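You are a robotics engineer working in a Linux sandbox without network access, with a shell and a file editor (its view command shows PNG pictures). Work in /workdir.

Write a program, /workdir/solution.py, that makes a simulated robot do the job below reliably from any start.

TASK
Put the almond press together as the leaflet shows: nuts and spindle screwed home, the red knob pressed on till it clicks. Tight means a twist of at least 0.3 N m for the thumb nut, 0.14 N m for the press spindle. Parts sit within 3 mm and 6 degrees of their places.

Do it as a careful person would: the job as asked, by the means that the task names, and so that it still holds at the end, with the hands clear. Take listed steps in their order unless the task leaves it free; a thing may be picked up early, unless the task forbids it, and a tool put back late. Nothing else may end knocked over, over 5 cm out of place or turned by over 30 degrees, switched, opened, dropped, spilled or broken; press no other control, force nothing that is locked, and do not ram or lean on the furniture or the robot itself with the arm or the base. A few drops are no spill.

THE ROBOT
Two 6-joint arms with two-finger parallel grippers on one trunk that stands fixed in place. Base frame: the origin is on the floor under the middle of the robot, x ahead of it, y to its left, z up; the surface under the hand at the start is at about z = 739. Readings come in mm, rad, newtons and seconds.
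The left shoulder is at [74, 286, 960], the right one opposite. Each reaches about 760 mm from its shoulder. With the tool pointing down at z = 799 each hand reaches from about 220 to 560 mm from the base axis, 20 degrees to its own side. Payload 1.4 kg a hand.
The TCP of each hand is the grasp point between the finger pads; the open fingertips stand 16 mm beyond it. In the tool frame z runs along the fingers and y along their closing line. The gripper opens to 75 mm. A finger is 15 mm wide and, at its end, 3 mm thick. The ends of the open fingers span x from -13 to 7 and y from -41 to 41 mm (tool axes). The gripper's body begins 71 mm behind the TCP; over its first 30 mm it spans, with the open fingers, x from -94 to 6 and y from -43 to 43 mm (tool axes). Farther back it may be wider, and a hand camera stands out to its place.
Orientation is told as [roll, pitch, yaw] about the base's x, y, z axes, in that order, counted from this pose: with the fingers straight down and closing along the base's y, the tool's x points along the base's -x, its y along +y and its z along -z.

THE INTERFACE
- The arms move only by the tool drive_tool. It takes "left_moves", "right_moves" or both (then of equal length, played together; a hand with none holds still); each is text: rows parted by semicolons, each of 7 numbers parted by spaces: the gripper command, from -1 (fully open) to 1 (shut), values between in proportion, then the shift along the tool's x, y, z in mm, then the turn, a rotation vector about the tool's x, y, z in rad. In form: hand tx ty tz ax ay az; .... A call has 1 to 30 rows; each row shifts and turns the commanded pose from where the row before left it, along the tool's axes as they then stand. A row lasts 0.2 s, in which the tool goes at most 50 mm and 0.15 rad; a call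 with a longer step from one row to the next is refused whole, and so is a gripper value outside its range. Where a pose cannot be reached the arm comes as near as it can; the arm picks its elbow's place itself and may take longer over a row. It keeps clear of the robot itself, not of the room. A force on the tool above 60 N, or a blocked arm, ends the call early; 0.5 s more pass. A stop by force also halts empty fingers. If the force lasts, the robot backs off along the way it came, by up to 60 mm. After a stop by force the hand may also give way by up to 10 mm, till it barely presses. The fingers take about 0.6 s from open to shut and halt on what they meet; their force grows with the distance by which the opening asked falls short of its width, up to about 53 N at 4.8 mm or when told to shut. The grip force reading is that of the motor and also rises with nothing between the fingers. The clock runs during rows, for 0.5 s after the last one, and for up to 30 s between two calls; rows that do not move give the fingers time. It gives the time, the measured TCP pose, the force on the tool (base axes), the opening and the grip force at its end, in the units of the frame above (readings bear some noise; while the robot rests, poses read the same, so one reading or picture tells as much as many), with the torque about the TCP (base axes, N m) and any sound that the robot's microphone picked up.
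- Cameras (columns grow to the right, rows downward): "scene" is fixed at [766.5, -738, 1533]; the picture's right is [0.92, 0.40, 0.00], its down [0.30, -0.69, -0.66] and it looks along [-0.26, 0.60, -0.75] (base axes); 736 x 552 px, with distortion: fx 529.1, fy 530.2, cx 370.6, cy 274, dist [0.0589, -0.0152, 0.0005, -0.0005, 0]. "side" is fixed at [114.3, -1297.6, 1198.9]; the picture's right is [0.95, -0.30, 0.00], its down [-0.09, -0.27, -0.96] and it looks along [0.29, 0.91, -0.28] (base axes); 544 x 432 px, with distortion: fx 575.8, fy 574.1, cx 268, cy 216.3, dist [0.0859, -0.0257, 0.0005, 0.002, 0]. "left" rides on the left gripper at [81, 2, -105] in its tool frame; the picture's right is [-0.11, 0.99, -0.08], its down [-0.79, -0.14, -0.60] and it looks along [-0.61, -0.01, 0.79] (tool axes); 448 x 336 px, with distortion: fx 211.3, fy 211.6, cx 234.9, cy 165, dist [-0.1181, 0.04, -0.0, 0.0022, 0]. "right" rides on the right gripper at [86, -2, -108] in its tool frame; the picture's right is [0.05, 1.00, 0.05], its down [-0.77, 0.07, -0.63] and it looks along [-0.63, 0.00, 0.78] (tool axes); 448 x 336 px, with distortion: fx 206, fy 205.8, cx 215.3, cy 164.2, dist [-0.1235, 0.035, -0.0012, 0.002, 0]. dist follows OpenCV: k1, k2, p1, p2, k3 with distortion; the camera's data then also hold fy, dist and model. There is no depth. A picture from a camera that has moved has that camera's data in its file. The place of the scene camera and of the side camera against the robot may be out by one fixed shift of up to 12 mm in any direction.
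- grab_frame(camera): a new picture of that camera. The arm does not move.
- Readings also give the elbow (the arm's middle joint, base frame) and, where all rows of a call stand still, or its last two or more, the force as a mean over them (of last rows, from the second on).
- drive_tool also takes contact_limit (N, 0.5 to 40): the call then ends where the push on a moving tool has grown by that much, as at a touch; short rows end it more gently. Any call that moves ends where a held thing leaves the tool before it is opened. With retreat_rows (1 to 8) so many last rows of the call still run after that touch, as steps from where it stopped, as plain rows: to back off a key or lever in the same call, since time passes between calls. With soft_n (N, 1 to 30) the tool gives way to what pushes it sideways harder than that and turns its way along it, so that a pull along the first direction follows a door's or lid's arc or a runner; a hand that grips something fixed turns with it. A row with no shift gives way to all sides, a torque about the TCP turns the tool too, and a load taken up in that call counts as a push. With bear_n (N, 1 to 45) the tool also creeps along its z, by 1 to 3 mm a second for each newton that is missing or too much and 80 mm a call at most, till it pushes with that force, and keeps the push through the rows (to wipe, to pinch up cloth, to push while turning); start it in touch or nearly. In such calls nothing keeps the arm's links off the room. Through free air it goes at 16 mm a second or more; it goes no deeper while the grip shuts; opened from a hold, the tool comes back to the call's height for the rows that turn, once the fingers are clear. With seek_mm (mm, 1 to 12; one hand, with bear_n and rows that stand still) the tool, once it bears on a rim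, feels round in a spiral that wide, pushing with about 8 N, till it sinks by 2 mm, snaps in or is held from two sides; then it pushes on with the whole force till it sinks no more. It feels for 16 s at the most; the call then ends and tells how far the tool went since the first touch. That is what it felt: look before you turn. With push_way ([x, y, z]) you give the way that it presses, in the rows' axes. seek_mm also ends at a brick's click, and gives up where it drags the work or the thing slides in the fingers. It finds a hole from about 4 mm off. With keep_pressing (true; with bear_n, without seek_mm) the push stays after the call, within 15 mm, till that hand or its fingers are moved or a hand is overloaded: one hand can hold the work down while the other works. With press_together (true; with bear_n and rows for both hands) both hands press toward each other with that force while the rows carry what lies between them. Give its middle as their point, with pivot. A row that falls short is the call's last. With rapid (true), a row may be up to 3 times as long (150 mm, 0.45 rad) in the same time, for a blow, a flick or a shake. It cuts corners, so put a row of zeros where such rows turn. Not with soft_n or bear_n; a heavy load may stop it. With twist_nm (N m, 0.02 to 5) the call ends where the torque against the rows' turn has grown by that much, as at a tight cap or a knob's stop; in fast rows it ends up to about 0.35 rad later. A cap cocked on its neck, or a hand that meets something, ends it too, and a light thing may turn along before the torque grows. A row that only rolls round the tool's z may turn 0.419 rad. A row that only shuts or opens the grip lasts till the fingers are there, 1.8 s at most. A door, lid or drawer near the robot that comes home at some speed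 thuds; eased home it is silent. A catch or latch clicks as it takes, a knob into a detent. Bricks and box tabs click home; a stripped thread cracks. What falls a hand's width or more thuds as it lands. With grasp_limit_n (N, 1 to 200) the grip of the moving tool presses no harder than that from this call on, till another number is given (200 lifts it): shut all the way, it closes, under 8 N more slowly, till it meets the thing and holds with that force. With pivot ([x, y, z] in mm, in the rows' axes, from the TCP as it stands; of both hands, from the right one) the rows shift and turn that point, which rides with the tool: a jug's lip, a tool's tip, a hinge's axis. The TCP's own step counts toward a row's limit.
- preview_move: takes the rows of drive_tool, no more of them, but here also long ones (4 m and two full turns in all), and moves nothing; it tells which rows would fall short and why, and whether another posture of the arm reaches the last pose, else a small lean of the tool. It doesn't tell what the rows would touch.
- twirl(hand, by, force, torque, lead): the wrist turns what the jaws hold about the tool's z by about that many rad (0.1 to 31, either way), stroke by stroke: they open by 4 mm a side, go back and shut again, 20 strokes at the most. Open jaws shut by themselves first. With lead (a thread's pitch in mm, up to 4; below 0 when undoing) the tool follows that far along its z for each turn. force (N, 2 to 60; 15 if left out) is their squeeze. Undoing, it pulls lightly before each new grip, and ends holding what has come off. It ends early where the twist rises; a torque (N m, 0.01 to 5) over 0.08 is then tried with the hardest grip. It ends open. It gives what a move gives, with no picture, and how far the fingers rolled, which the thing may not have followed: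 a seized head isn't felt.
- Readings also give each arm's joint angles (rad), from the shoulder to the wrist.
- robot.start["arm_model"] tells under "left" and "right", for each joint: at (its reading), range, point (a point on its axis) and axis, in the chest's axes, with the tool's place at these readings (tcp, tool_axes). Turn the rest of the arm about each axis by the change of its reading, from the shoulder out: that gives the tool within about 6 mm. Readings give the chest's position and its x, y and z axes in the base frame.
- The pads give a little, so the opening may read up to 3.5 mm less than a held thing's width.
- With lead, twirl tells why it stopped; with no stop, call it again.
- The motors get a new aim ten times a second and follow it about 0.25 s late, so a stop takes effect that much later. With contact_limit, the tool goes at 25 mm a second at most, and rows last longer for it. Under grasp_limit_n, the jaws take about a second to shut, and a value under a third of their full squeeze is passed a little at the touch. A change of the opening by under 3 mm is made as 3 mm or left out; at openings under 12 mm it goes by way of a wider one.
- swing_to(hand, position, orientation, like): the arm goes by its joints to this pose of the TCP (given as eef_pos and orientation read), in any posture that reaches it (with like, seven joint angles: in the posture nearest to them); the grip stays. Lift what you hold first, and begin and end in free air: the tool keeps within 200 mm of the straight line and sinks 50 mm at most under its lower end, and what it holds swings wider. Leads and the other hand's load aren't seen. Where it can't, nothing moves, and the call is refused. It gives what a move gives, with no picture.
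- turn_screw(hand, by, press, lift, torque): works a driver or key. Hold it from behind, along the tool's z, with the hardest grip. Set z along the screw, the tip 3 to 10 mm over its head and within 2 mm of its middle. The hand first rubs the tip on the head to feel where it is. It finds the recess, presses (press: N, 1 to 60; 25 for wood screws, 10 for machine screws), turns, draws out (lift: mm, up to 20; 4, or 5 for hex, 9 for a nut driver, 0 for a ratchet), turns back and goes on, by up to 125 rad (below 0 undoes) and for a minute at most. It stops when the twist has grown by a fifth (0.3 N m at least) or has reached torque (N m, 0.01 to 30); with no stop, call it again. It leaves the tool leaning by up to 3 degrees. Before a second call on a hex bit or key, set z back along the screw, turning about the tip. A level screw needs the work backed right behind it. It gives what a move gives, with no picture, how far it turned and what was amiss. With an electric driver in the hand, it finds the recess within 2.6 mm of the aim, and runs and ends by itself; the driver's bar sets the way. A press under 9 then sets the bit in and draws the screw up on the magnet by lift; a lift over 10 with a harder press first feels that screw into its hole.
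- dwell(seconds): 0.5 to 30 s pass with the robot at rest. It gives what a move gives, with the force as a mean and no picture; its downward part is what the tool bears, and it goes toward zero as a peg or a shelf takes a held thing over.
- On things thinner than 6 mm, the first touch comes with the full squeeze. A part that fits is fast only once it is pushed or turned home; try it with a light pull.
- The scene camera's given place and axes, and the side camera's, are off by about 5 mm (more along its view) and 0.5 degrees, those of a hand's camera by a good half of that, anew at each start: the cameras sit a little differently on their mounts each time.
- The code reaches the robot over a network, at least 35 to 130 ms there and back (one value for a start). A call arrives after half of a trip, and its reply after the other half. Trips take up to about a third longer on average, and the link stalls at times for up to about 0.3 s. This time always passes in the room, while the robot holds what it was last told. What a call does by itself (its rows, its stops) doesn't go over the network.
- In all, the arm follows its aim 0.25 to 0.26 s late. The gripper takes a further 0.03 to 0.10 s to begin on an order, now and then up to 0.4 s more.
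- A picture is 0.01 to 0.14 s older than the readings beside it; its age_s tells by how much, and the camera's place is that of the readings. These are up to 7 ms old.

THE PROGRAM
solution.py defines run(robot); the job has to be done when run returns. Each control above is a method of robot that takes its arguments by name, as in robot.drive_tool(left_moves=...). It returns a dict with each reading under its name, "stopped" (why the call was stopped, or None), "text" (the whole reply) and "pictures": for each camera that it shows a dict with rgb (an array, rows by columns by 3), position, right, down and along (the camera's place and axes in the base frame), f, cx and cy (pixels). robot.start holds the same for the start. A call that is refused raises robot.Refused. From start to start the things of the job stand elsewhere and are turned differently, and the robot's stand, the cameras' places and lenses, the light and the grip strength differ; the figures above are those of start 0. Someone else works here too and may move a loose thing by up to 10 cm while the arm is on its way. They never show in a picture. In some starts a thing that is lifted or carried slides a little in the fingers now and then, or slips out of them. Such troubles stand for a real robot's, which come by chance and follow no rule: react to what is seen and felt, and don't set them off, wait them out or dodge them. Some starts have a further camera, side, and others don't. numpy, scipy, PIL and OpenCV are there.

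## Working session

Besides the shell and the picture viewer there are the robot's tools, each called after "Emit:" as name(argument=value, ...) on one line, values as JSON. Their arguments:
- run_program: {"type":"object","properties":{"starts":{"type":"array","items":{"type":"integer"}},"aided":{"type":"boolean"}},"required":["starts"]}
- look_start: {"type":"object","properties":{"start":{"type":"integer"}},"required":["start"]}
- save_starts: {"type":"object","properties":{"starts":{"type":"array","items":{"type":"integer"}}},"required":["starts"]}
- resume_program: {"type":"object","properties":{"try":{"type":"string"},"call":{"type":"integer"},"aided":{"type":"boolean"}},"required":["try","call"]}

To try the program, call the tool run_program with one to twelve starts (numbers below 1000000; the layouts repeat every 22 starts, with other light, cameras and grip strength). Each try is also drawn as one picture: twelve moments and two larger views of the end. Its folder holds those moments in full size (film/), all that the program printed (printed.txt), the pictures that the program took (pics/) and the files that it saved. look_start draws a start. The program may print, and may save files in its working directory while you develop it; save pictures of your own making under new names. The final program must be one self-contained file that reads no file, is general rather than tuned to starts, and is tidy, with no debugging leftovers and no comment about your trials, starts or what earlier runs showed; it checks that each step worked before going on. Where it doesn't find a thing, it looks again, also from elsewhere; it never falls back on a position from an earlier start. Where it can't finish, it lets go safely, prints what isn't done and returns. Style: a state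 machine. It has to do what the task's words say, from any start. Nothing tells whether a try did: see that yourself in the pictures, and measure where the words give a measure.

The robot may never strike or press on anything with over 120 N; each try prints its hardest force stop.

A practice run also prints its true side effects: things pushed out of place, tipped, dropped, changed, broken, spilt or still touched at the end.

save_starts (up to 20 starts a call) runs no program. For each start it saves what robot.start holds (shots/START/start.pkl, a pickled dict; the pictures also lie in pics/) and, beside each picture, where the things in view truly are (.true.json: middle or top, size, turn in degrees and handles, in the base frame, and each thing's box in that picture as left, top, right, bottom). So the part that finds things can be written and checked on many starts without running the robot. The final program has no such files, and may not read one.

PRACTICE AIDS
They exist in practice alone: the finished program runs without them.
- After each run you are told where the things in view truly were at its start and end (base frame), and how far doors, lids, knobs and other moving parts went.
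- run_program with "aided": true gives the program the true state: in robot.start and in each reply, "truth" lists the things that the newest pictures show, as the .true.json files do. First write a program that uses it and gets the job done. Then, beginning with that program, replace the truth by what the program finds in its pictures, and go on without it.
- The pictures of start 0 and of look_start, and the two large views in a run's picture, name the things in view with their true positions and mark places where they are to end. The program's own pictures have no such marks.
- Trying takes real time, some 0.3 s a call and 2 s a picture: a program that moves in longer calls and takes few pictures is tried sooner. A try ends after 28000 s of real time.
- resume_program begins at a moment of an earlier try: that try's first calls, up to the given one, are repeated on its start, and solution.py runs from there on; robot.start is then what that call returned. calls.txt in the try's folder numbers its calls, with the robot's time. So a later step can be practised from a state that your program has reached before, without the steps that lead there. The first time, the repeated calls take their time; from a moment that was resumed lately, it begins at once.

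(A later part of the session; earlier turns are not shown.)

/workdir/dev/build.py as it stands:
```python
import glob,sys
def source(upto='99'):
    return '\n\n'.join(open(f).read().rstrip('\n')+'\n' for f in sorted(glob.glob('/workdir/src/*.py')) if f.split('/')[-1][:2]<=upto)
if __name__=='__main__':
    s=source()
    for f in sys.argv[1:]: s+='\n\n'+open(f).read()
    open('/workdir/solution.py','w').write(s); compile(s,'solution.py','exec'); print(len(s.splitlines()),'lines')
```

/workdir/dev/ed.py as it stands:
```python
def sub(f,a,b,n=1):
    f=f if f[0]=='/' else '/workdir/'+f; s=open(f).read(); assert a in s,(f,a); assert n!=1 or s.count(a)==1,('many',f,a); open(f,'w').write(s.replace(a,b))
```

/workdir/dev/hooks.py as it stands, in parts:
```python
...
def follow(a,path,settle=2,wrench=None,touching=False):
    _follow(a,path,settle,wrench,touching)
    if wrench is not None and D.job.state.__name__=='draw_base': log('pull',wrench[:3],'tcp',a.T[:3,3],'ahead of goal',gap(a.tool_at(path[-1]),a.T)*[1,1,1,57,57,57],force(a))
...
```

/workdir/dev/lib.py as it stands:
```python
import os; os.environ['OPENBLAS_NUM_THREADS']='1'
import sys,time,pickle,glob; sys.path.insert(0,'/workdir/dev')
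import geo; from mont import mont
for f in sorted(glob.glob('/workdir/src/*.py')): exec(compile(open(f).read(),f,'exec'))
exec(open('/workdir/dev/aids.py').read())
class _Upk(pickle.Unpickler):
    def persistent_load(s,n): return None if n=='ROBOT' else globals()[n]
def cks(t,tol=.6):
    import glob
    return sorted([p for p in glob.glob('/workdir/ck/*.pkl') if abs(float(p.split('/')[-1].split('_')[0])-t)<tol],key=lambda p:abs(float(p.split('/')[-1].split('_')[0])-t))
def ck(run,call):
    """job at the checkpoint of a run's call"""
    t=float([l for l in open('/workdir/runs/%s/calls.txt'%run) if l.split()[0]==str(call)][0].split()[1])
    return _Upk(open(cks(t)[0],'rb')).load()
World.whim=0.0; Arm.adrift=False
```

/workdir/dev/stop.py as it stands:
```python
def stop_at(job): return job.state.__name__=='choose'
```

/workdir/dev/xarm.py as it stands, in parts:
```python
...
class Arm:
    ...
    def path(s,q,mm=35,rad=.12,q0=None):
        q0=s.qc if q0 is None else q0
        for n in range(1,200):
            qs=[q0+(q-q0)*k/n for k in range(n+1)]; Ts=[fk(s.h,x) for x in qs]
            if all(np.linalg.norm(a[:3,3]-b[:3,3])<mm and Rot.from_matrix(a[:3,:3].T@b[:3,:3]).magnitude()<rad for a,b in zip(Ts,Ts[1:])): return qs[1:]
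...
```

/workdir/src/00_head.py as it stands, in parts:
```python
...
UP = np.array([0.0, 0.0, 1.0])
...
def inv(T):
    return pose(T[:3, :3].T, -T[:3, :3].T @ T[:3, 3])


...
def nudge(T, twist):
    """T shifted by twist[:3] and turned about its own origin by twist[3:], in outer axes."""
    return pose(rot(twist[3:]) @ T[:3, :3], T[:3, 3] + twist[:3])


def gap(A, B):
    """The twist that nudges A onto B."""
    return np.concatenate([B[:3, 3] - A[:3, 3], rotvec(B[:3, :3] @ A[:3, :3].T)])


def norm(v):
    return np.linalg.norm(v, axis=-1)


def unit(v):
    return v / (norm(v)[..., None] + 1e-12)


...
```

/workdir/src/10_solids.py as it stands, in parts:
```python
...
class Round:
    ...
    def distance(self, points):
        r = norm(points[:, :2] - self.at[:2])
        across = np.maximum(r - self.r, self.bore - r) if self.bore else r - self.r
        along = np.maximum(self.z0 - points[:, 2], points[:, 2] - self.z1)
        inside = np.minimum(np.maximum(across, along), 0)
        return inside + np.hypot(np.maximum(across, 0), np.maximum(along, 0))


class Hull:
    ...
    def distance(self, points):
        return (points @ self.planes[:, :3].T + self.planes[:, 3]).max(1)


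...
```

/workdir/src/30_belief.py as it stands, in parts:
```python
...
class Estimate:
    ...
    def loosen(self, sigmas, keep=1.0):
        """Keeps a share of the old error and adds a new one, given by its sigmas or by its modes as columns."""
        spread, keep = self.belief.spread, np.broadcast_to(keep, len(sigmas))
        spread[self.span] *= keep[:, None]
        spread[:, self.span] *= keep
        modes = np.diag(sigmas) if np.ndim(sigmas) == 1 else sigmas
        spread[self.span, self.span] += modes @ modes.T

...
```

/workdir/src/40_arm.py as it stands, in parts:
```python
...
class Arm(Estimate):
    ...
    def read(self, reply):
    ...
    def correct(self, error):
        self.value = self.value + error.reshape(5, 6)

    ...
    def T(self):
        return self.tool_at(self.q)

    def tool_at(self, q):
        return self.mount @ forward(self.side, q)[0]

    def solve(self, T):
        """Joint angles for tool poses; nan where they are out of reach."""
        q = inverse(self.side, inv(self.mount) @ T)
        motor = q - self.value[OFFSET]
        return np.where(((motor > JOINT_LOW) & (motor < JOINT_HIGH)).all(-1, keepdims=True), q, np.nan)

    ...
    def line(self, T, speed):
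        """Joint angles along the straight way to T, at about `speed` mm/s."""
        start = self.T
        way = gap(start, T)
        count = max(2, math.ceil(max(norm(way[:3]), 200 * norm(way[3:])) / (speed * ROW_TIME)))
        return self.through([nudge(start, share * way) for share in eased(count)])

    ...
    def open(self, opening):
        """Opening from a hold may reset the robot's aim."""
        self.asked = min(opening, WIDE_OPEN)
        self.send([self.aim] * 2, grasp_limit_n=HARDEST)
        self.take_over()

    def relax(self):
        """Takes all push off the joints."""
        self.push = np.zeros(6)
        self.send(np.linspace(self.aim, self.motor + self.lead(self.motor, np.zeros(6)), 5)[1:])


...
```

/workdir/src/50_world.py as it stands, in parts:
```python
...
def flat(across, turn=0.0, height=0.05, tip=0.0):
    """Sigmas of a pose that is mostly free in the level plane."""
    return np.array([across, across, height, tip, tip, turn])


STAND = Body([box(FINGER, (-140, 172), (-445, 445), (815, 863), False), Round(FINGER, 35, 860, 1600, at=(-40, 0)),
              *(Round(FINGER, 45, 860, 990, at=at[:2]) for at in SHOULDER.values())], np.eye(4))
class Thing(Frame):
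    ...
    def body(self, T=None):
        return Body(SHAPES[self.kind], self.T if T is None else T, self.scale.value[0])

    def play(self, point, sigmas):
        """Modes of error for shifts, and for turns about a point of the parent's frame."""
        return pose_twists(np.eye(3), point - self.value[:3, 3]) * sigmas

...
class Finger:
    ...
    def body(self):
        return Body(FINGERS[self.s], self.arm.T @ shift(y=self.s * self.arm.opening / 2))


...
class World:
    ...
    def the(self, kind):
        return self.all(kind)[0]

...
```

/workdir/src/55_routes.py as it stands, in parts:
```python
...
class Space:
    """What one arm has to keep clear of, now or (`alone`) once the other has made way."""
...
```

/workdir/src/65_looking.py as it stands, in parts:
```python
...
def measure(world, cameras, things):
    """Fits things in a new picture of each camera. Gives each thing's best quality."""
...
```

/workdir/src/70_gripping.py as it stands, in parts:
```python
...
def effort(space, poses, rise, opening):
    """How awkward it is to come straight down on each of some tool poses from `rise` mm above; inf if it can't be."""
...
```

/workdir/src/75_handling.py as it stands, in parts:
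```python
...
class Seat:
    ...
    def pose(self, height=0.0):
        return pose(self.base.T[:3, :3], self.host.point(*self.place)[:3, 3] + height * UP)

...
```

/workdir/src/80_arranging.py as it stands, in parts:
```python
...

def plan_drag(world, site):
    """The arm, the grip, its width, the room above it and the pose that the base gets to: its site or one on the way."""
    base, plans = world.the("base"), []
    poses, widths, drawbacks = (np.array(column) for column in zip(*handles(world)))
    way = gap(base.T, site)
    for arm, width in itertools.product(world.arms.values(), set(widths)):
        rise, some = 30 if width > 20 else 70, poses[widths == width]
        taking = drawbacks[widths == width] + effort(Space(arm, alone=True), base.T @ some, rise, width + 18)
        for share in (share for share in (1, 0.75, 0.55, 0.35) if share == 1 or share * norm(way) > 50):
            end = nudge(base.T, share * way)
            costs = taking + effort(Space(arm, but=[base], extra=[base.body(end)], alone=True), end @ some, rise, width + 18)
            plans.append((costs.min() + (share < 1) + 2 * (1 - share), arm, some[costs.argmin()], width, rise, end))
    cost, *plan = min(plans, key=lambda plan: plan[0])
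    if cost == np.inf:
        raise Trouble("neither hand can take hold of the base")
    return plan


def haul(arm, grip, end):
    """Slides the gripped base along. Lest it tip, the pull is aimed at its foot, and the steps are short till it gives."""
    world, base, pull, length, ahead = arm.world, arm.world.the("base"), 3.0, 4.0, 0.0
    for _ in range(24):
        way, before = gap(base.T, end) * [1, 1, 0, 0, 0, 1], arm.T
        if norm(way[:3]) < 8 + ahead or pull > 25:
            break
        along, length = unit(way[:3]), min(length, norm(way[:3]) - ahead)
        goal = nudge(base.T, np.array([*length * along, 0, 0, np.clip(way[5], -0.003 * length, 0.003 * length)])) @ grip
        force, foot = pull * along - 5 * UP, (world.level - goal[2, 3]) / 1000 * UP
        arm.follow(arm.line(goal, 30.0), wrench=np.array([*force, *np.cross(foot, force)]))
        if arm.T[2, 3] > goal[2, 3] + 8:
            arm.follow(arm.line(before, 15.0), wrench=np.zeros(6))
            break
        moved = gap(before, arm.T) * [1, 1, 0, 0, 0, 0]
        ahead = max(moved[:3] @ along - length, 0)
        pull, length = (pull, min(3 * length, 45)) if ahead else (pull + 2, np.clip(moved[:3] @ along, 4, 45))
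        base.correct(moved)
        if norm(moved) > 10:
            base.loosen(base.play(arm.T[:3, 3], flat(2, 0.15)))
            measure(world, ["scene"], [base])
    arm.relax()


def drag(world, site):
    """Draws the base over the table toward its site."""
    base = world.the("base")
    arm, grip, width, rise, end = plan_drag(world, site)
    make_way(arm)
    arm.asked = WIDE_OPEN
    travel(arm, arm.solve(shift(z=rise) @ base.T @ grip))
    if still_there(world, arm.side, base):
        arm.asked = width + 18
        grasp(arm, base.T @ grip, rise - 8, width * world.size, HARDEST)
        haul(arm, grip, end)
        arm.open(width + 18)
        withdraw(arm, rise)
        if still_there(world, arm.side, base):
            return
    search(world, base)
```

```bash
cd /workdir && grep -E "drive_tool\]" runs/032_start118/dev.log runs/031_start118/dev.log | cut -c1-330; sed -n '18,21p;45,48p' runs/032_start118/calls.txt | cut -c1-420; cat src/35_kinematics.py | head -30
```

```text
runs/032_start118/dev.log: 168   369 [drive_tool] stops so far: 1 | stopped in row 4 (left hand): the arm was blocked; the commanded pose is now the measured one
runs/032_start118/dev.log: 171   372  [drive_tool] stops so far: 1
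runs/032_start118/dev.log: 173   375  [drive_tool] stops so far: 1
runs/032_start118/dev.log: 175   381  [drive_tool] stops so far: 1
runs/032_start118/dev.log: 177   387   [drive_tool] stops so far: 1
runs/032_start118/dev.log: 179   392   [drive_tool] stops so far: 1
runs/032_start118/dev.log: 181   406 [drive_tool] stops so far: 1
runs/032_start118/dev.log: 182   409 [drive_tool] stops so far: 1
runs/032_start118/dev.log: 184   411  [drive_tool] stops so far: 1
runs/032_start118/dev.log: 185   413   [drive_tool] stops so far: 1
runs/032_start118/dev.log: 186   415   [drive_tool] stops so far: 1
runs/032_start118/dev.log: 187   416  [drive_tool] stops so far: 1
runs/032_start118/dev.log: 188   418 [drive_tool] stops so far: 1
runs/032_start118/dev.log: 189   419 [drive_tool] stops so far: 1
runs/032_start118/dev.log: 190   421 [drive_tool] stops so far: 1
runs/032_start118/dev.log: 191   422 [drive_tool] stops so far: 1
runs/032_start118/dev.log: 192   424 [drive_tool] stops so far: 1
runs/032_start118/dev.log: 193   426 [drive_tool] stops so far: 1
runs/032_start118/dev.log: 194   427 [drive_tool] stops so far: 1
runs/032_start118/dev.log: 195   428 [drive_tool] left hand out of reach, approached as far as the arm can: row 2 (row 2: the arm would meet the robot's body; short by 7.0 mm and 0.017 rad) | stops so far: 1
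runs/032_start118/dev.log: 198   431  [drive_tool] stops so far: 1
runs/032_start118/dev.log: 200   434  [drive_tool] stops so far: 1
runs/032_start118/dev.log: 202   441  [drive_tool] stops so far: 1
runs/032_start118/dev.log: 204   446   [drive_tool] stops so far: 1
runs/032_start118/dev.log: 206   452   [drive_tool] stops so far: 1
runs/032_start118/dev.log: 208   466 [drive_tool] stops so far: 1
runs/032_start118/dev.log: 209   469 [drive_tool] stops so far: 1
runs/032_start118/dev.log: 211   472  [drive_tool] stops so far: 1
runs/032_start118/dev.log: 212   474   [drive_tool] stops so far: 1
runs/032_start118/dev.log: 213   475   [drive_tool] stops so far: 1
runs/032_start118/dev.log: 214   477   [drive_tool] stops so far: 1
runs/032_start118/dev.log: 215   479  [drive_tool] stops so far: 1
runs/032_start118/dev.log: 216   480 [drive_tool] stops so far: 1
runs/032_start118/dev.log: 217   482 [drive_tool] stops so far: 1
runs/032_start118/dev.log: 218   483 [drive_tool] stops so far: 1
runs/032_start118/dev.log: 219   485 [drive_tool] stops so far: 1
runs/032_start118/dev.log: 220   486 [drive_tool] stops so far: 1
runs/032_start118/dev.log: 221   488 [drive_tool] stops so far: 1
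runs/032_start118/dev.log: 222   489 [drive_tool] left hand out of reach, approached as far as the arm can: row 2 (row 2: the arm would meet the robot's body; short by 9.0 mm and 0.035 rad) | stops so far: 1
runs/032_start118/dev.log: 225   492  [drive_tool] stops so far: 1
runs/032_start118/dev.log: 227   495  [drive_tool] stops so far: 1
runs/032_start118/dev.log: 229   502  [drive_tool] stops so far: 1
runs/032_start118/dev.log: 231   507   [drive_tool] stops so far: 1
runs/032_start118/dev.log: 233   512   [drive_tool] stops so far: 1
runs/032_start118/dev.log: 235   525 [drive_tool] stops so far: 1
runs/032_start118/dev.log: 236   529 [drive_tool] stops so far: 1
runs/032_start118/dev.log: 238   531  [drive_tool] stops so far: 1
runs/032_start118/dev.log: 239   533   [drive_tool] stops so far: 1
runs/032_start118/dev.log: 240   534  [drive_tool] stops so far: 1
runs/032_start118/dev.log: 241   536 [drive_tool] stops so far: 1
runs/032_start118/dev.log: 242   537 [drive_tool] stops so far: 1
runs/032_start118/dev.log: 243   539 [drive_tool] stops so far: 1
runs/032_start118/dev.log: 244   541 [drive_tool] stops so far: 1
runs/032_start118/dev.log: 245   542 [drive_tool] stops so far: 1
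runs/032_start118/dev.log: 246   544 [drive_tool] left hand out of reach, approached as far as the arm can: row 3 (row 3: the arm would meet the robot's body; short by 11.0 mm and 0.035 rad) | stops so far: 1
runs/032_start118/dev.log: 249   546  [drive_tool] stops so far: 1
runs/032_start118/dev.log: 251   550  [drive_tool] stops so far: 1
runs/032_start118/dev.log: 253   556  [drive_tool] stops so far: 1
runs/032_start118/dev.log: 255   561   [drive_tool] stops so far: 1
runs/032_start118/dev.log: 257   566   [drive_tool] stops so far: 1
runs/031_start118/dev.log: 208   445 [drive_tool] left hand out of reach, approached as far as the arm can: row 8 (row 8: the arm would meet the robot's body; short by 6.0 mm and 0.017 rad)
18 34.6 s drive_tool
19 34.7 s grab_frame
20 39.3 s drive_tool
21 39.4 s grab_frame
45 104.3 s grab_frame
46 109.6 s drive_tool
47 109.6 s grab_frame
48 113.7 s drive_tool
# ---------------------------------------------------------------- kinematics

SHOULDER = {"left": np.array([60.0, 300.0, 960.0]), "right": np.array([60.0, -300.0, 960.0])}
JOINT_LOW = np.array([-1.75, -1.1, 0.36, -1.5, -1.5, -2.0])
JOINT_HIGH = np.array([1.75, 1.95, 2.9, 1.49, 1.5, 2.0])
UPPER_ARM, FOREARM, WRIST, HAND = 264.0, np.array([-60.0, 0.0, 245.0]), 73.95, np.array([44.0, 0.0, 166.3])
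FINGERS_DOWN = np.diag([-1.0, 1.0, -1.0])


def forward(side, q):
    """For joint angles (..., 6): the tool's pose, a point on each joint's axis, and those axes."""
    q0, q1, q2, q3, q4, q5 = np.moveaxis(q, -1, 0)
    turret = rz(q0)
    shoulder = SHOULDER[side] + 20 * turret[..., 0]
    elbow = shoulder + UPPER_ARM * (turret @ ry(q1))[..., 2]
    wrist = elbow + turret @ ry(q1 + q2) @ FOREARM
    pitched = turret @ ry(q1 + q2 + q3)
    knuckle = wrist + WRIST * pitched[..., 2]
    R = pitched @ rx(q4) @ rz(q5)
    points = np.stack([SHOULDER[side] + 0 * elbow, shoulder, elbow, wrist, knuckle, knuckle], -2)
    axes = np.stack([turret[..., 2], *[turret[..., 1]] * 3, pitched[..., 0], R[..., 2]], -2)
    return pose(R, knuckle + R @ HAND), points, axes


def inverse(side, T):
    """Joint angles for tool poses (..., 4, 4); nan where the arm is too short."""
    x, y, z = np.moveaxis(T[..., :3, 3] - T[..., :3, :3] @ HAND - SHOULDER[side], -1, 0)
    q0 = np.arctan2(y, x)
    R = rz(-q0) @ T[..., :3, :3]
    q4 = -np.arcsin(np.clip(R[..., 1, 2], -1, 1))
```

```bash
cd /workdir && cat src/55_routes.py; cat dev/t_drag.py
```

```text
# ---------------------------------------------------------------- getting about

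class Space:
    """What one arm has to keep clear of, now or (`alone`) once the other has made way."""

    def __init__(self, arm, but=(), extra=(), alone=False):
        world, other = arm.world, arm.world.other(arm)
        self.arm, self.level = arm, world.level
        things = [thing.body() for thing in world.known() if thing not in but and thing is not arm.held]
        self.berths = {**dict.fromkeys([*things, *world.walls, *extra], 0), STAND: 12,
                       **dict.fromkeys(other.bodies(parked(other) if alone else None), 25)}

    def gaps(self, middles, radii, table=True):
        """For each set of balls, its least distance to anything, up to 40 mm."""
        gaps = np.minimum(middles[..., 2] - table * self.level, radii + 40)
        for body, berth in self.berths.items():
            near = norm(middles - body.middle) < body.extent + berth + gaps
            if near.any():
                gaps[near] = np.minimum(gaps[near], body.distance(middles[near]) - berth)
        return (gaps - radii).min(-1)

    def clearance(self, path, opening=None):
        """The same for the arm, with what it holds, at each of some joint angles."""
        arm = self.arm
        gaps = self.gaps(*arm.balls(path, arm.opening if opening is None else opening))
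        if arm.held:
            cargo = arm.held.body(arm.held.value).skin()
            gaps = np.minimum(gaps, self.gaps(apply(arm.tool_at(path), cargo), np.zeros(len(cargo))))
        return gaps


def roomy(arm, q):
    """Whether joint angles leave some room to their limits."""
    motor = q - arm.value[OFFSET]
    return ((motor > JOINT_LOW + [0.06, 0.06, 0.14, 0.06, 0.06, 0.08]) & (motor < JOINT_HIGH - 0.06)).all(-1)


def tucked(bearing_out, roll=0.0):
    """Joint angles with the hand drawn in, high above everything on the table."""
    return np.array([bearing_out, -0.3, 1.78, 1.3, 0.0, roll])


def raised(q, by):
    return np.clip(q + by * np.array([0, -1, 0.35, 0.65, 0, 0]), JOINT_LOW + 0.05, JOINT_HIGH - 0.05)


def paced(side, corners):
    """A path through joint angles, one point for each row, and how far (mm) the hand has come at each."""
    fine = np.vstack([np.linspace(a, b, 12) for a, b in zip(corners, corners[1:])])
    T, points, _ = forward(side, fine)
    turning = norm(np.diff(T[:, :3, :3], axis=0).reshape(-1, 9)) / math.sqrt(2)
    steps = np.max([norm(np.diff(T[:, :3, 3], axis=0)), norm(np.diff(points[:, 3], axis=0)), 250 * turning,
                    250 * abs(np.diff(fine, axis=0)).max(1)], axis=0)
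    lengths = np.concatenate([[0], np.cumsum(steps)])
    come = lengths[-1] * eased(3 + int(lengths[-1] / 21))
    return np.column_stack([np.interp(come, lengths, joint) for joint in fine.T]), come


def route(arm, goal, margin=25.0):
    """The shortest path found to some joint angles that keeps clear, or None."""
    space, start, rng = Space(arm), arm.q, arm.world.rng

    def ways_out(q):
        lifts = [[raised(q, by)] for by in (0.12, 0.25, 0.45, 0.7)]
        return [[], *lifts, *(lift + [tucked(q[0], q[5])] for lift in [[], lifts[1]])]

    ways = [[start, *out, *back[::-1], goal] for out in ways_out(start) for back in ways_out(goal)]
    ways.sort(key=lambda way: norm(np.diff(way, axis=0) * [2, 2, 1.5, 1, 1, 0.3]).sum())
    for _ in range(80):
        corners = [raised(q + rng.normal(0, 0.2, 6), rng.uniform(0, 0.7)) for q in (start, goal)]
        ways.append([start, *corners, goal])
    first, last = space.clearance(np.array([start, goal]))
    best, least_lack = None, 12.0
    for way in ways:
        path, come = paced(arm.side, way)
        gaps = space.clearance(path)
        lack = (np.minimum(margin, np.minimum(first + 0.2 * come, last + 0.2 * (come[-1] - come))) - gaps).max()
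        if lack < least_lack and gaps.min() > min(first - 1, last - 1, 6):
            best, least_lack = path, lack
            if lack < 2:
                break
    return best


def travel(arm, goal):
    if abs(goal - arm.q).max() > 0.015:
        path = route(arm, goal)
        if path is None:
            raise Trouble(f"no clear way for the {arm.side} arm")
        arm.follow(path)


def parked(arm, outward=0.6):
    """Joint angles with the hand drawn in, and the arm turned `outward` as far as the walls let it."""
    goals = np.array([tucked(angle * np.sign(SHOULDER[arm.side][1])) for angle in np.linspace(-0.2, outward, 5)])
    middles, radii = arm.balls(goals, WIDE_OPEN)
    free = [all((wall.distance(balls) > radii + 70).all() for wall in arm.world.walls) for balls in middles]
    return goals[max(sum(free) - 1, 0)]


def tuck(arm, outward=0.6):
    goal = parked(arm, outward)
    if abs(goal - arm.q).max() > 0.08:
        travel(arm, goal)


def make_way(arm):
    """Gets the other arm out of this one's way, if need be after this one has got out of the other's."""
    try:
        tuck(arm.world.other(arm))
    except Trouble:
        tuck(arm)
        tuck(arm.world.other(arm))
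exec(open('/workdir/dev/lib.py').read())
for i in map(int,sys.argv[1:]):
    w=pickle.load(open(f'/workdir/cache/d{i}.pkl','rb'))[0]; b=w.the('base'); out=[]; t0=time.time()
    for n in range(4):
        s,way=choose_site(w)
        for t in way: t.found=False
        if norm(s[:3,3]-b.at)==0: break
        try: arm,grip,width,rise,end=plan_drag(w,s)
        except Trouble: out.append('NONE'); break
        out.append('%s w%.0f z%.0f tilt%.0f %.0f/%.0f'%(arm.side[0],width,grip[2,3],180-np.degrees(lean(grip)),norm(end[:3,3]-b.at),norm(s[:3,3]-b.at)))
        b.put(w.table,end,np.zeros(6))
    print(i,'yaw %.0f'%np.degrees(bearing(b.T[:3,0])),out,site_margins(w,b.T).round(),'%.0fs'%(time.time()-t0))
```

```bash
cd /workdir && python3 - <<'E'
import sys; sys.path.insert(0,'dev')
from ed import sub
p='src/80_arranging.py'; s=open(p).read()
a=s.index('def haul('); b=s.index('def drag(')
s=s[:a]+'''def haul(arm, grip, end):
    """Slides the gripped base along. Lest it tip, the pull is aimed at its foot, and the steps are short while it lags."""
    world, base, pull, length = arm.world, arm.world.the("base"), 3.0, 5.0
    for _ in range(25):
        way, before = gap(base.T, end) * [1, 1, 0, 0, 0, 1], arm.T
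        if norm(way[:3]) < 8:
            break
        along, length = unit(way[:3]), min(length, norm(way[:3]) - 3)
        goal = nudge(base.T, np.array([*length * along, 0, 0, np.clip(way[5], -0.003 * length, 0.003 * length)])) @ grip
        foot = (world.level - goal[2, 3]) / 1000 * UP
        arm.follow(arm.line(goal, 30.0), wrench=pull * np.array([*along, *np.cross(foot, along)]))
        if arm.T[2, 3] > goal[2, 3] + 12:
            arm.follow(arm.line(base.T @ grip, 15.0), wrench=np.zeros(6))
            break
        moved = gap(before, arm.T) * [1, 1, 0, 0, 0, 0]
        lag = length - moved[:3] @ along
        pull, length = min(pull + 0.25 * max(lag + 3, 0), 13), np.clip(length * (2 if lag < 3 else 1 if lag < 6 else 0.6), 8, 45)
        base.correct(moved)
        if norm(moved) > 6:
            base.loosen(base.play(arm.T[:3, 3], flat(2, 0.15)))
            measure(world, ["scene"], [base])
    arm.relax()


'''+s[b:]
open(p,'w').write(s)
sub(p,'''def plan_drag(''','''def cramped(arm, poses):
    """Whether the aim, which runs ahead of a hand that pulls inward, would put its camera into the robot's stand."""
    aims = np.nan_to_num(arm.solve(poses)) + [0, 0, 0.05, 0.3, 0, 0]
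    return STAND.distance((arm.tool_at(aims) @ arm.camera.value)[:, :3, 3]) < 45


def plan_drag(''')
sub(p,'''            costs = taking + effort(Space(arm, but=[base], extra=[base.body(end)], alone=True), end @ some, rise, width + 18)
''','''            space = Space(arm, but=[base], extra=[base.body(end)], alone=True)
            costs = taking + effort(space, end @ some, rise, width + 18) + 2 * cramped(arm, end @ some)
''')
E
python3 dev/build.py dev/x_job.py; cat dev/both.sh; dev/both.sh "python3 dev/t_drag.py" 2>&1 | cut -c1-160
```

```text
2707 lines
#!/bin/bash
("$@" 114 91 94 95 96 104 107 0 1 2 3 4 5 6 7 8 > /tmp/a.txt 2>&1 &  "$@" 110 112 115 117 126 9 10 11 12 13 14 15 16 17 18 19 > /tmp/b.txt 2>&1; wait); cat /tmp/a.txt /tmp/b.txt
dev/both.sh: line 2: python3 dev/t_drag.py: No such file or directory
dev/both.sh: line 2: python3 dev/t_drag.py: No such file or directory
```

Emit:
resume_program(try="029_start118", call=149, aided=true)

```text
start 118: the program ran to its end; ended at 390 s after 41 calls; force stops 0; side effects: none; picture: runs/033_start118/film.png
truly, at the start (base frame, mm): press base middle [620.0, 189.0, 833.0], turned 90.0 degrees; catch cup middle [477.0, 330.0, 751.0], turned 51.0 degrees; cup strainer middle [176.0, 527.0, 745.0], turned -36.0 degrees; drip pan middle [387.0, 190.0, 744.0], turned -51.0 degrees; sieve plate middle [372.0, -44.0, 742.0], turned -152.0 degrees; pulp basket middle [407.0, 592.0, 761.0], turned 108.0 degrees; press ram middle [428.0, 452.0, 765.0], turned -6.0 degrees; thrust cap middle [376.0, -174.0, 739.0], turned -179.0 degrees; press yoke middle [503.0, -145.0, 742.0], turned 124.0 degrees; spacer tube middle [579.0, 3.0, 788.0], turned 140.0 degrees; spacer tube middle [593.0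, -58.0, 788.0], turned 139.0 degrees; press spindle middle [477.0, 28.0, 743.0], turned -110.0 degrees; press knob middle [416.0, -246.0, 740.0], turned -3.0 degrees; thumb nut middle [411.0, 21.0, 741.0], turned -141.0 degrees; thumb nut middle [277.0, 531.0, 741.0], turned -37.0 degrees; almond press leaflet middle [621.0, 543.0, 873.0], turned -78.0 degrees
truly, at the end (base frame, mm): press base middle [356.0, 159.0, 833.0], turned 87.0 degrees; catch cup middle [477.0, 330.0, 751.0], turned 51.0 degrees; cup strainer middle [176.0, 527.0, 745.0], turned -36.0 degrees; drip pan middle [282.0, 686.0, 744.0], turned -34.0 degrees; sieve plate middle [372.0, -44.0, 742.0], turned -152.0 degrees; pulp basket middle [407.0, 592.0, 761.0], turned 108.0 degrees; press ram middle [428.0, 452.0, 765.0], turned -6.0 degrees; thrust cap middle [376.0, -174.0, 739.0], turned -179.0 degrees; press yoke middle [503.0, -145.0, 742.0], turned 124.0 degrees; spacer tube middle [579.0, 3.0, 788.0], turned 140.0 degrees; spacer tube middle [593.0, -58.0, 788.0], turned 139.0 degrees; press spindle middle [315.0, 452.0, 743.0], turned -16.0 degrees; press knob middle [416.0, -246.0, 740.0], turned -3.0 degrees; thumb nut middle [411.0, 21.0, 741.0], turned -141.0 degrees; thumb nut middle [277.0, 531.0, 741.0], turned -37.0 degrees; spindle holder middle [593.0, -58.0, 747.0], turned -77.0 degrees
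```

```bash
cd /workdir && grep -E "pull|draw_base|measure|grasp|TROUBLE|still" runs/033_start118/dev.log | sed 's/ F \[.*//' | cut -c1-160 | head -48
```

```text
 149   330 == draw_base base (ck 149) cpu 1
 152   341 < still_there (True, 'base at [460. 153. 732.] lean 0.0 | relerr [-7.7 -0.5 -0.1] tilt 0 yaw 85.0/85', 'size 1.009 level 731.7')
 159   354 < grasp left miss [-3.7  1.  -0.9] open 33.9 tilt 20 q [-0.3  0.6  1.6  0.5 -0.1 -0.2]
 160   356 pull [-3.   0.2 -0. ] tcp [477.6 150.4 822.9] ahead of goal [ 5.9 -1.   2.3 -0.3 -1.4 -0.1]
 161   358 pull [-4.3  0.3 -0. ] tcp [475.3 150.  824.1] ahead of goal [11.3 -2.   3.6 -0.6 -2.5 -0.2]
 162   359 pull [-7.   0.5 -0. ] tcp [474.1 149.5 822.3] ahead of goal [10.5 -2.1  1.8 -0.5 -2.3 -0.4]
 163   361 pull [-9.4  0.7 -0. ] tcp [471.4 149.  824. ] ahead of goal [ 9.  -2.1  3.4 -0.5 -2.3 -0.7]
 164   363 pull [-11.5   1.   -0. ] tcp [463.3 149.7 824.7] ahead of goal [ 3.6 -0.9  4.2 -0.3 -1.3 -0.8]
 165   363 < measure base 0.32 base at [443. 152. 732.] lean 0.0 | relerr [-13.7  -0.8  -5.1] tilt 3 yaw 85.0/85
 166   365 pull [-12.2   1.   -0. ] tcp [454.5 149.6 829.5] ahead of goal [10.8 -2.5  8.9 -0.6 -3.2 -1.3]
 167   365 < measure base 0.31 base at [434. 152. 732.] lean 0.0 | relerr [-14.6  -2.   -9.1] tilt 6 yaw 84.0/85
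 168   367 pull [-12.9   1.2  -0. ] tcp [453.3 149.1 827.4] ahead of goal [12.1 -2.4  6.9 -0.5 -2.9 -1.4]
 169   369 pull [-12.9   1.3  -0. ] tcp [453.1 149.2 827.1] ahead of goal [11.4 -1.6  6.6 -0.5 -2.8 -1.4]
 170   370 pull [-12.9   1.3  -0. ] tcp [452.6 149.3 827. ] ahead of goal [11.2 -1.7  6.4 -0.5 -2.8 -1.2]
 171   372 pull [-12.9   1.3  -0. ] tcp [446.5 154.5 824.7] ahead of goal [ 5.6  3.5  4.1 -0.2 -1.   2.5]
 172   372 < measure base 0.46 base at [436. 162. 732.] lean 0.0 | relerr [-5.9  0.9 -6.1] tilt 4 yaw 89.0/89
 173   374 pull [-13.   -0.3  -0. ] tcp [427.9 147.6 821.5] ahead of goal [ -8.6 -12.8   1.   -1.7   0.9  -6.6]
 174   374 < measure base 0.86 base at [414. 152. 732.] lean 0.0 | relerr [-8.2  3.1 -2.1] tilt 1 yaw 79.0/78
 175   377 pull [-12.9   1.6  -0. ] tcp [391.2 152.2 819. ] ahead of goal [-7.2 -2.  -1.6 -0.5  1.3 -2.1]
 176   377 < measure base 0.85 base at [379. 156. 732.] lean 0.0 | relerr [-8.9 -0.7 -0.2] tilt 0 yaw 81.0/81
 177   379 pull [-12.9   1.7  -0. ] tcp [365.8 168.7 819.2] ahead of goal [-3.6 10.6 -1.3  0.3  0.4  4.1]
 178   379 < measure base 0.82 base at [354. 171. 732.] lean 0.0 | relerr [-8.6 -1.1 -0.2] tilt 0 yaw 90.0/90
 179   382 pull [ -4.9 -12.   -0. ] tcp [373.2 164.7 821.8] ahead of goal [ 5.6  2.4  1.3 -0.6 -0.9  1.3]
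 180   382 < measure base 0.53 base at [357. 171. 732.] lean 0.0 | relerr [-5.2 -2.  -0.2] tilt 0 yaw 90.0/88
 181   384 pull [ -6.8 -11.1  -0. ] tcp [366.5 152.3 822.1] ahead of goal [ -2.5 -11.    1.6  -2.6   1.1  -2. ]
 182   384 < measure base 0.81 base at [348. 158. 732.] lean 0.0 | relerr [-7.8 -1.2 -0.2] tilt 0 yaw 87.0/87
 187   389 < still_there (True, 'base at [348. 158. 732.] lean 0.0 | relerr [-8.1 -0.8  0.3] tilt 0 yaw 87.0/87', 'size 1.008 level 732.1')
```

```bash
cd /workdir && python3 - <<'E'
import sys; sys.path.insert(0,'dev')
from ed import sub
p='src/80_arranging.py'; s=open(p).read()
a=s.index('def haul('); b=s.index('def drag(')
s=s[:a]+'''def haul(arm, end):
    """Slides the gripped base along. Lest it tip, the pull is aimed at its foot, and the steps are short while it lags."""
    world, base, pull, length = arm.world, arm.world.the("base"), 3.0, 5.0
    grip, height = inv(base.T) @ arm.T, arm.T[2, 3]
    for _ in range(25):
        way, level = gap(base.T, end) * [1, 1, 0, 0, 0, 1], pose((base.T @ grip)[:3, :3], [*arm.T[:2, 3], height])
        if arm.T[2, 3] > height + 12:
            arm.follow(arm.line(level, 15.0), wrench=np.zeros(6))
            break
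        if norm(way[:3]) < 12:
            break
        along, length = unit(way[:3]), min(length, norm(way[:3]) - 4)
        goal = nudge(level, np.array([*length * along, 0, 0, np.clip(way[5], -0.003 * length, 0.003 * length)]))
        torque = np.cross((world.level - height) / 1000 * UP, pull * along)
        arm.follow(arm.line(goal, 30.0), wrench=np.array([*pull * (along - 0.2 * UP), *torque]))
        moved = gap(level, arm.T) * [1, 1, 0, 0, 0, 0]
        lag = length - moved[:3] @ along
        pull, length = min(pull + 0.3 * max(lag + 3, 0), 14.5), np.clip(length * (2 if lag < 2 else 1 if lag < 5 else 0.5), 5, 45)
        base.correct(moved)
        if norm(moved) > 6:
            base.loosen(base.play(arm.T[:3, 3], flat(2, 0.15)))
            measure(world, ["scene"], [base])
    arm.relax()


'''+s[b:]
open(p,'w').write(s)
sub(p,'haul(arm, grip, end)','haul(arm, end)')
E
python3 dev/build.py dev/x_job.py; dev/both.sh python3 dev/t_drag.py 2>&1 | cut -c1-130
```

```text
2708 lines
114 yaw -89 ['l w34 z87 tilt20 177/177'] [ 33. 136.  24.] 3s
91 yaw -110 ['l w34 z86 tilt41 160/290', 'l w34 z86 tilt20 131/131'] [21. 47. 31.] 6s
94 yaw 127 ['r w34 z90 tilt35 106/106'] [60. 48. 69.] 3s
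95 yaw -152 ['l w34 z91 tilt35 73/73'] [24. 39. 42.] 2s
96 yaw 90 ['l w8 z94 tilt25 255/255'] [ 63. 107.  94.] 3s
104 yaw -76 ['r w34 z87 tilt20 178/178'] [17. 22. 25.] 3s
107 yaw -152 ['l w34 z87 tilt28 279/279'] [43. 98. 49.] 3s
0 yaw -166 ['l w34 z88 tilt35 131/131'] [28. 45. 60.] 3s
1 yaw 79 ['r w34 z89 tilt35 92/92'] [ 37. 156. 153.] 2s
2 yaw 173 ['r w34 z86 tilt28 115/115'] [28. 44. 87.] 3s
3 yaw -110 ['l w34 z86 tilt35 156/283', 'l w34 z86 tilt20 127/127'] [17. 58. 31.] 5s
4 yaw -89 ['l w34 z87 tilt20 180/180'] [ 33. 137.  23.] 3s
5 yaw 64 ['r w34 z86 tilt20 201/201'] [22. 50. 67.] 4s
6 yaw 127 ['r w34 z90 tilt35 103/103'] [57. 48. 69.] 2s
7 yaw -152 ['l w34 z91 tilt35 56/56'] [25. 50. 57.] 1s
8 yaw 90 ['l w34 z89 tilt35 201/268'] [ 50. 141. 145.] 3s
110 yaw -166 ['l w34 z88 tilt35 125/125'] [22. 49. 60.] 3s
112 yaw 172 ['r w34 z86 tilt28 110/110'] [23. 48. 86.] 3s
115 yaw 64 ['r w34 z86 tilt20 204/204'] [21. 45. 67.] 4s
117 yaw -152 ['l w34 z91 tilt35 75/75'] [26. 39. 42.] 2s
126 yaw -76 ['r w34 z87 tilt20 177/177'] [18. 37. 24.] 2s
9 yaw -24 ['r w34 z87 tilt35 115/115'] [18. 42. 66.] 2s
10 yaw -100 ['l w34 z89 tilt20 142/142'] [18. 66. 20.] 2s
11 yaw -83 ['r w34 z87 tilt20 126/126'] [26. 42. 24.] 3s
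12 yaw -89 ['l w34 z87 tilt20 139/139'] [44. 79. 38.] 2s
13 yaw 8 ['l w34 z89 tilt28 234/234'] [50. 66. 52.] 3s
14 yaw -102 ['l w34 z90 tilt28 165/165'] [19. 24. 33.] 2s
15 yaw -53 ['r w34 z91 tilt28 185/185'] [27. 58. 42.] 2s
16 yaw -76 ['r w34 z87 tilt20 176/176'] [15. 30. 25.] 2s
17 yaw -53 ['r w34 z90 tilt50 158/158'] [28. 53. 56.] 2s
18 yaw -172 ['l w34 z87 tilt28 88/88'] [36. 54. 25.] 3s
19 yaw -152 ['l w34 z87 tilt28 260/260'] [ 37. 122.  64.] 2s
```

Emit:
resume_program(try="029_start118", call=149, aided=true)

```text
start 118: the program ran to its end; ended at 382 s after 37 calls; force stops 0; side effects: none; picture: runs/034_start118/film.png
truly, at the start (base frame, mm): press base middle [620.0, 189.0, 833.0], turned 90.0 degrees; catch cup middle [477.0, 330.0, 751.0], turned 51.0 degrees; cup strainer middle [176.0, 527.0, 745.0], turned -36.0 degrees; drip pan middle [387.0, 190.0, 744.0], turned -51.0 degrees; sieve plate middle [372.0, -44.0, 742.0], turned -152.0 degrees; pulp basket middle [407.0, 592.0, 761.0], turned 108.0 degrees; press ram middle [428.0, 452.0, 765.0], turned -6.0 degrees; thrust cap middle [376.0, -174.0, 739.0], turned -179.0 degrees; press yoke middle [503.0, -145.0, 742.0], turned 124.0 degrees; spacer tube middle [579.0, 3.0, 788.0], turned 140.0 degrees; spacer tube middle [593.0, -58.0, 788.0], turned 139.0 degrees; press spindle middle [477.0, 28.0, 743.0], turned -110.0 degrees; press knob middle [416.0, -246.0, 740.0], turned -3.0 degrees; thumb nut middle [411.0, 21.0, 741.0], turned -141.0 degrees; thumb nut middle [277.0, 531.0, 741.0], turned -37.0 degrees; almond press leaflet middle [621.0, 543.0, 873.0], turned -78.0 degrees
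truly, at the end (base frame, mm): press base middle [358.0, 165.0, 833.0], turned 89.0 degrees; catch cup middle [477.0, 330.0, 751.0], turned 51.0 degrees; cup strainer middle [176.0, 527.0, 745.0], turned -36.0 degrees; drip pan middle [282.0, 686.0, 744.0], turned -34.0 degrees; sieve plate middle [372.0, -44.0, 742.0], turned -152.0 degrees; pulp basket middle [407.0, 592.0, 761.0], turned 108.0 degrees; press ram middle [428.0, 452.0, 765.0], turned -6.0 degrees; thrust cap middle [376.0, -174.0, 739.0], turned -179.0 degrees; press yoke middle [503.0, -145.0, 742.0], turned 124.0 degrees; spacer tube middle [579.0, 3.0, 788.0], turned 140.0 degrees; spacer tube middle [593.0, -58.0, 788.0], turned 139.0 degrees; press spindle middle [315.0, 452.0, 743.0], turned -16.0 degrees; press knob middle [416.0, -246.0, 740.0], turned -3.0 degrees; thumb nut middle [411.0, 21.0, 741.0], turned -141.0 degrees; thumb nut middle [277.0, 531.0, 741.0], turned -37.0 degrees; spindle holder middle [593.0, -58.0, 747.0], turned -77.0 degrees
```

```bash
cd /workdir && grep -E "pull|draw_base|measure|grasp|TROUBLE|still" runs/034_start118/dev.log | sed 's/ F \[.*//' | cut -c1-160 | head -40
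```

```text
 149   330 == draw_base base (ck 149) cpu 0
 152   341 < still_there (True, 'base at [460. 153. 732.] lean 0.0 | relerr [-7.7 -0.5 -0.1] tilt 0 yaw 85.0/85', 'size 1.009 level 731.8')
 159   354 < grasp left miss [ 1.4 -0.4 -0.5] open 33.9 tilt 20 q [-0.3  0.6  1.6  0.5 -0.1 -0.3]
 160   355 pull [-3.   0.2 -0.6] tcp [473.7 150.8 822.8] ahead of goal [ 3.4 -1.1  1.7 -0.5 -1.2  0. ]
 161   357 pull [-4.9  0.4 -1. ] tcp [471.7 150.6 820.7] ahead of goal [ 3.  -0.6 -0.4 -0.1 -0.   0. ]
 162   358 pull [-6.7  0.5 -1.4] tcp [470.4 150.2 821.7] ahead of goal [ 3.7 -0.7  0.7 -0.4 -1.3 -0.1]
 163   360 pull [-8.8  0.7 -1.8] tcp [469.8 150.1 819.7] ahead of goal [ 4.4 -0.6 -1.4 -0.2 -0.4 -0.1]
 164   362 pull [-11.    0.9  -2.2] tcp [461.7 153.  819.4] ahead of goal [-3.2  2.5 -1.7 -0.1  0.3  1.8]
 165   362 < measure base 0.59 base at [452. 153. 732.] lean 0.0 | relerr [-10.8  -3.6  -0.1] tilt 0 yaw 87.0/89
 166   363 pull [-11.    0.7  -2.2] tcp [457.3 153.8 822.9] ahead of goal [ 5.6  0.1  1.9 -0.3 -1.9 -0.8]
 167   365 pull [-13.5   0.8  -2.7] tcp [449.6 159.3 817.5] ahead of goal [-2.7  5.2 -3.6  0.4  1.5  2.8]
 168   365 < measure base 0.82 base at [445. 163. 732.] lean 0.0 | relerr [-8.3 -2.5 -0.1] tilt 0 yaw 92.0/92
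 169   367 pull [-13.6  -0.4  -2.7] tcp [434.1 150.4 820.4] ahead of goal [-5.6 -8.6 -0.6 -0.4  0.1 -4.1]
 170   367 < measure base 0.80 base at [428. 154. 732.] lean 0.0 | relerr [-8.1  0.5 -2.1] tilt 1 yaw 85.0/85
 171   369 pull [-13.5   1.1  -2.7] tcp [418.9 145.9 825.3] ahead of goal [ 4.8 -6.1  4.3 -1.  -2.2 -1.7]
 172   369 < measure base 0.46 base at [415. 153. 732.] lean 0.0 | relerr [-7.3  3.  -7.2] tilt 4 yaw 82.0/83
 173   371 pull [-14.4   1.6  -2.9] tcp [406.7 158.7 818.6] ahead of goal [-2.3 11.7 -2.5  0.8  1.8  6.7]
 174   371 < measure base 0.81 base at [403. 164. 732.] lean 0.0 | relerr [-7.6 -0.5 -1.2] tilt 0 yaw 92.0/92
 175   373 pull [-14.4  -1.2  -2.9] tcp [375.4 141.2 821.3] ahead of goal [-11.3 -15.8   0.3  -1.7   0.9  -7.4]
 176   373 < measure base 0.73 base at [371. 147. 732.] lean 0.0 | relerr [-7.8  2.1 -3.2] tilt 2 yaw 79.0/80
 177   375 pull [-12.4   7.5  -2.9] tcp [353.1 162.7 818.7] ahead of goal [-4.5 10.7 -2.4  0.8  0.2  5.4]
 178   375 < measure base 0.84 base at [350. 164. 732.] lean 0.0 | relerr [-9.1 -0.9 -1.3] tilt 0 yaw 89.0/89
 183   382 < still_there (True, 'base at [350. 164. 733.] lean 0.0 | relerr [-7.9 -0.8  0.3] tilt 0 yaw 89.0/89', 'size 1.008 level 732.1')
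```

```bash
cd /workdir
rm -f dev/stop.py ck/*.pkl; python3 dev/build.py dev/x_job.py; df -h /workdir | tail -1
```

```text
2708 lines
/dev/vda        252G  9.8G   72G  12% /
```

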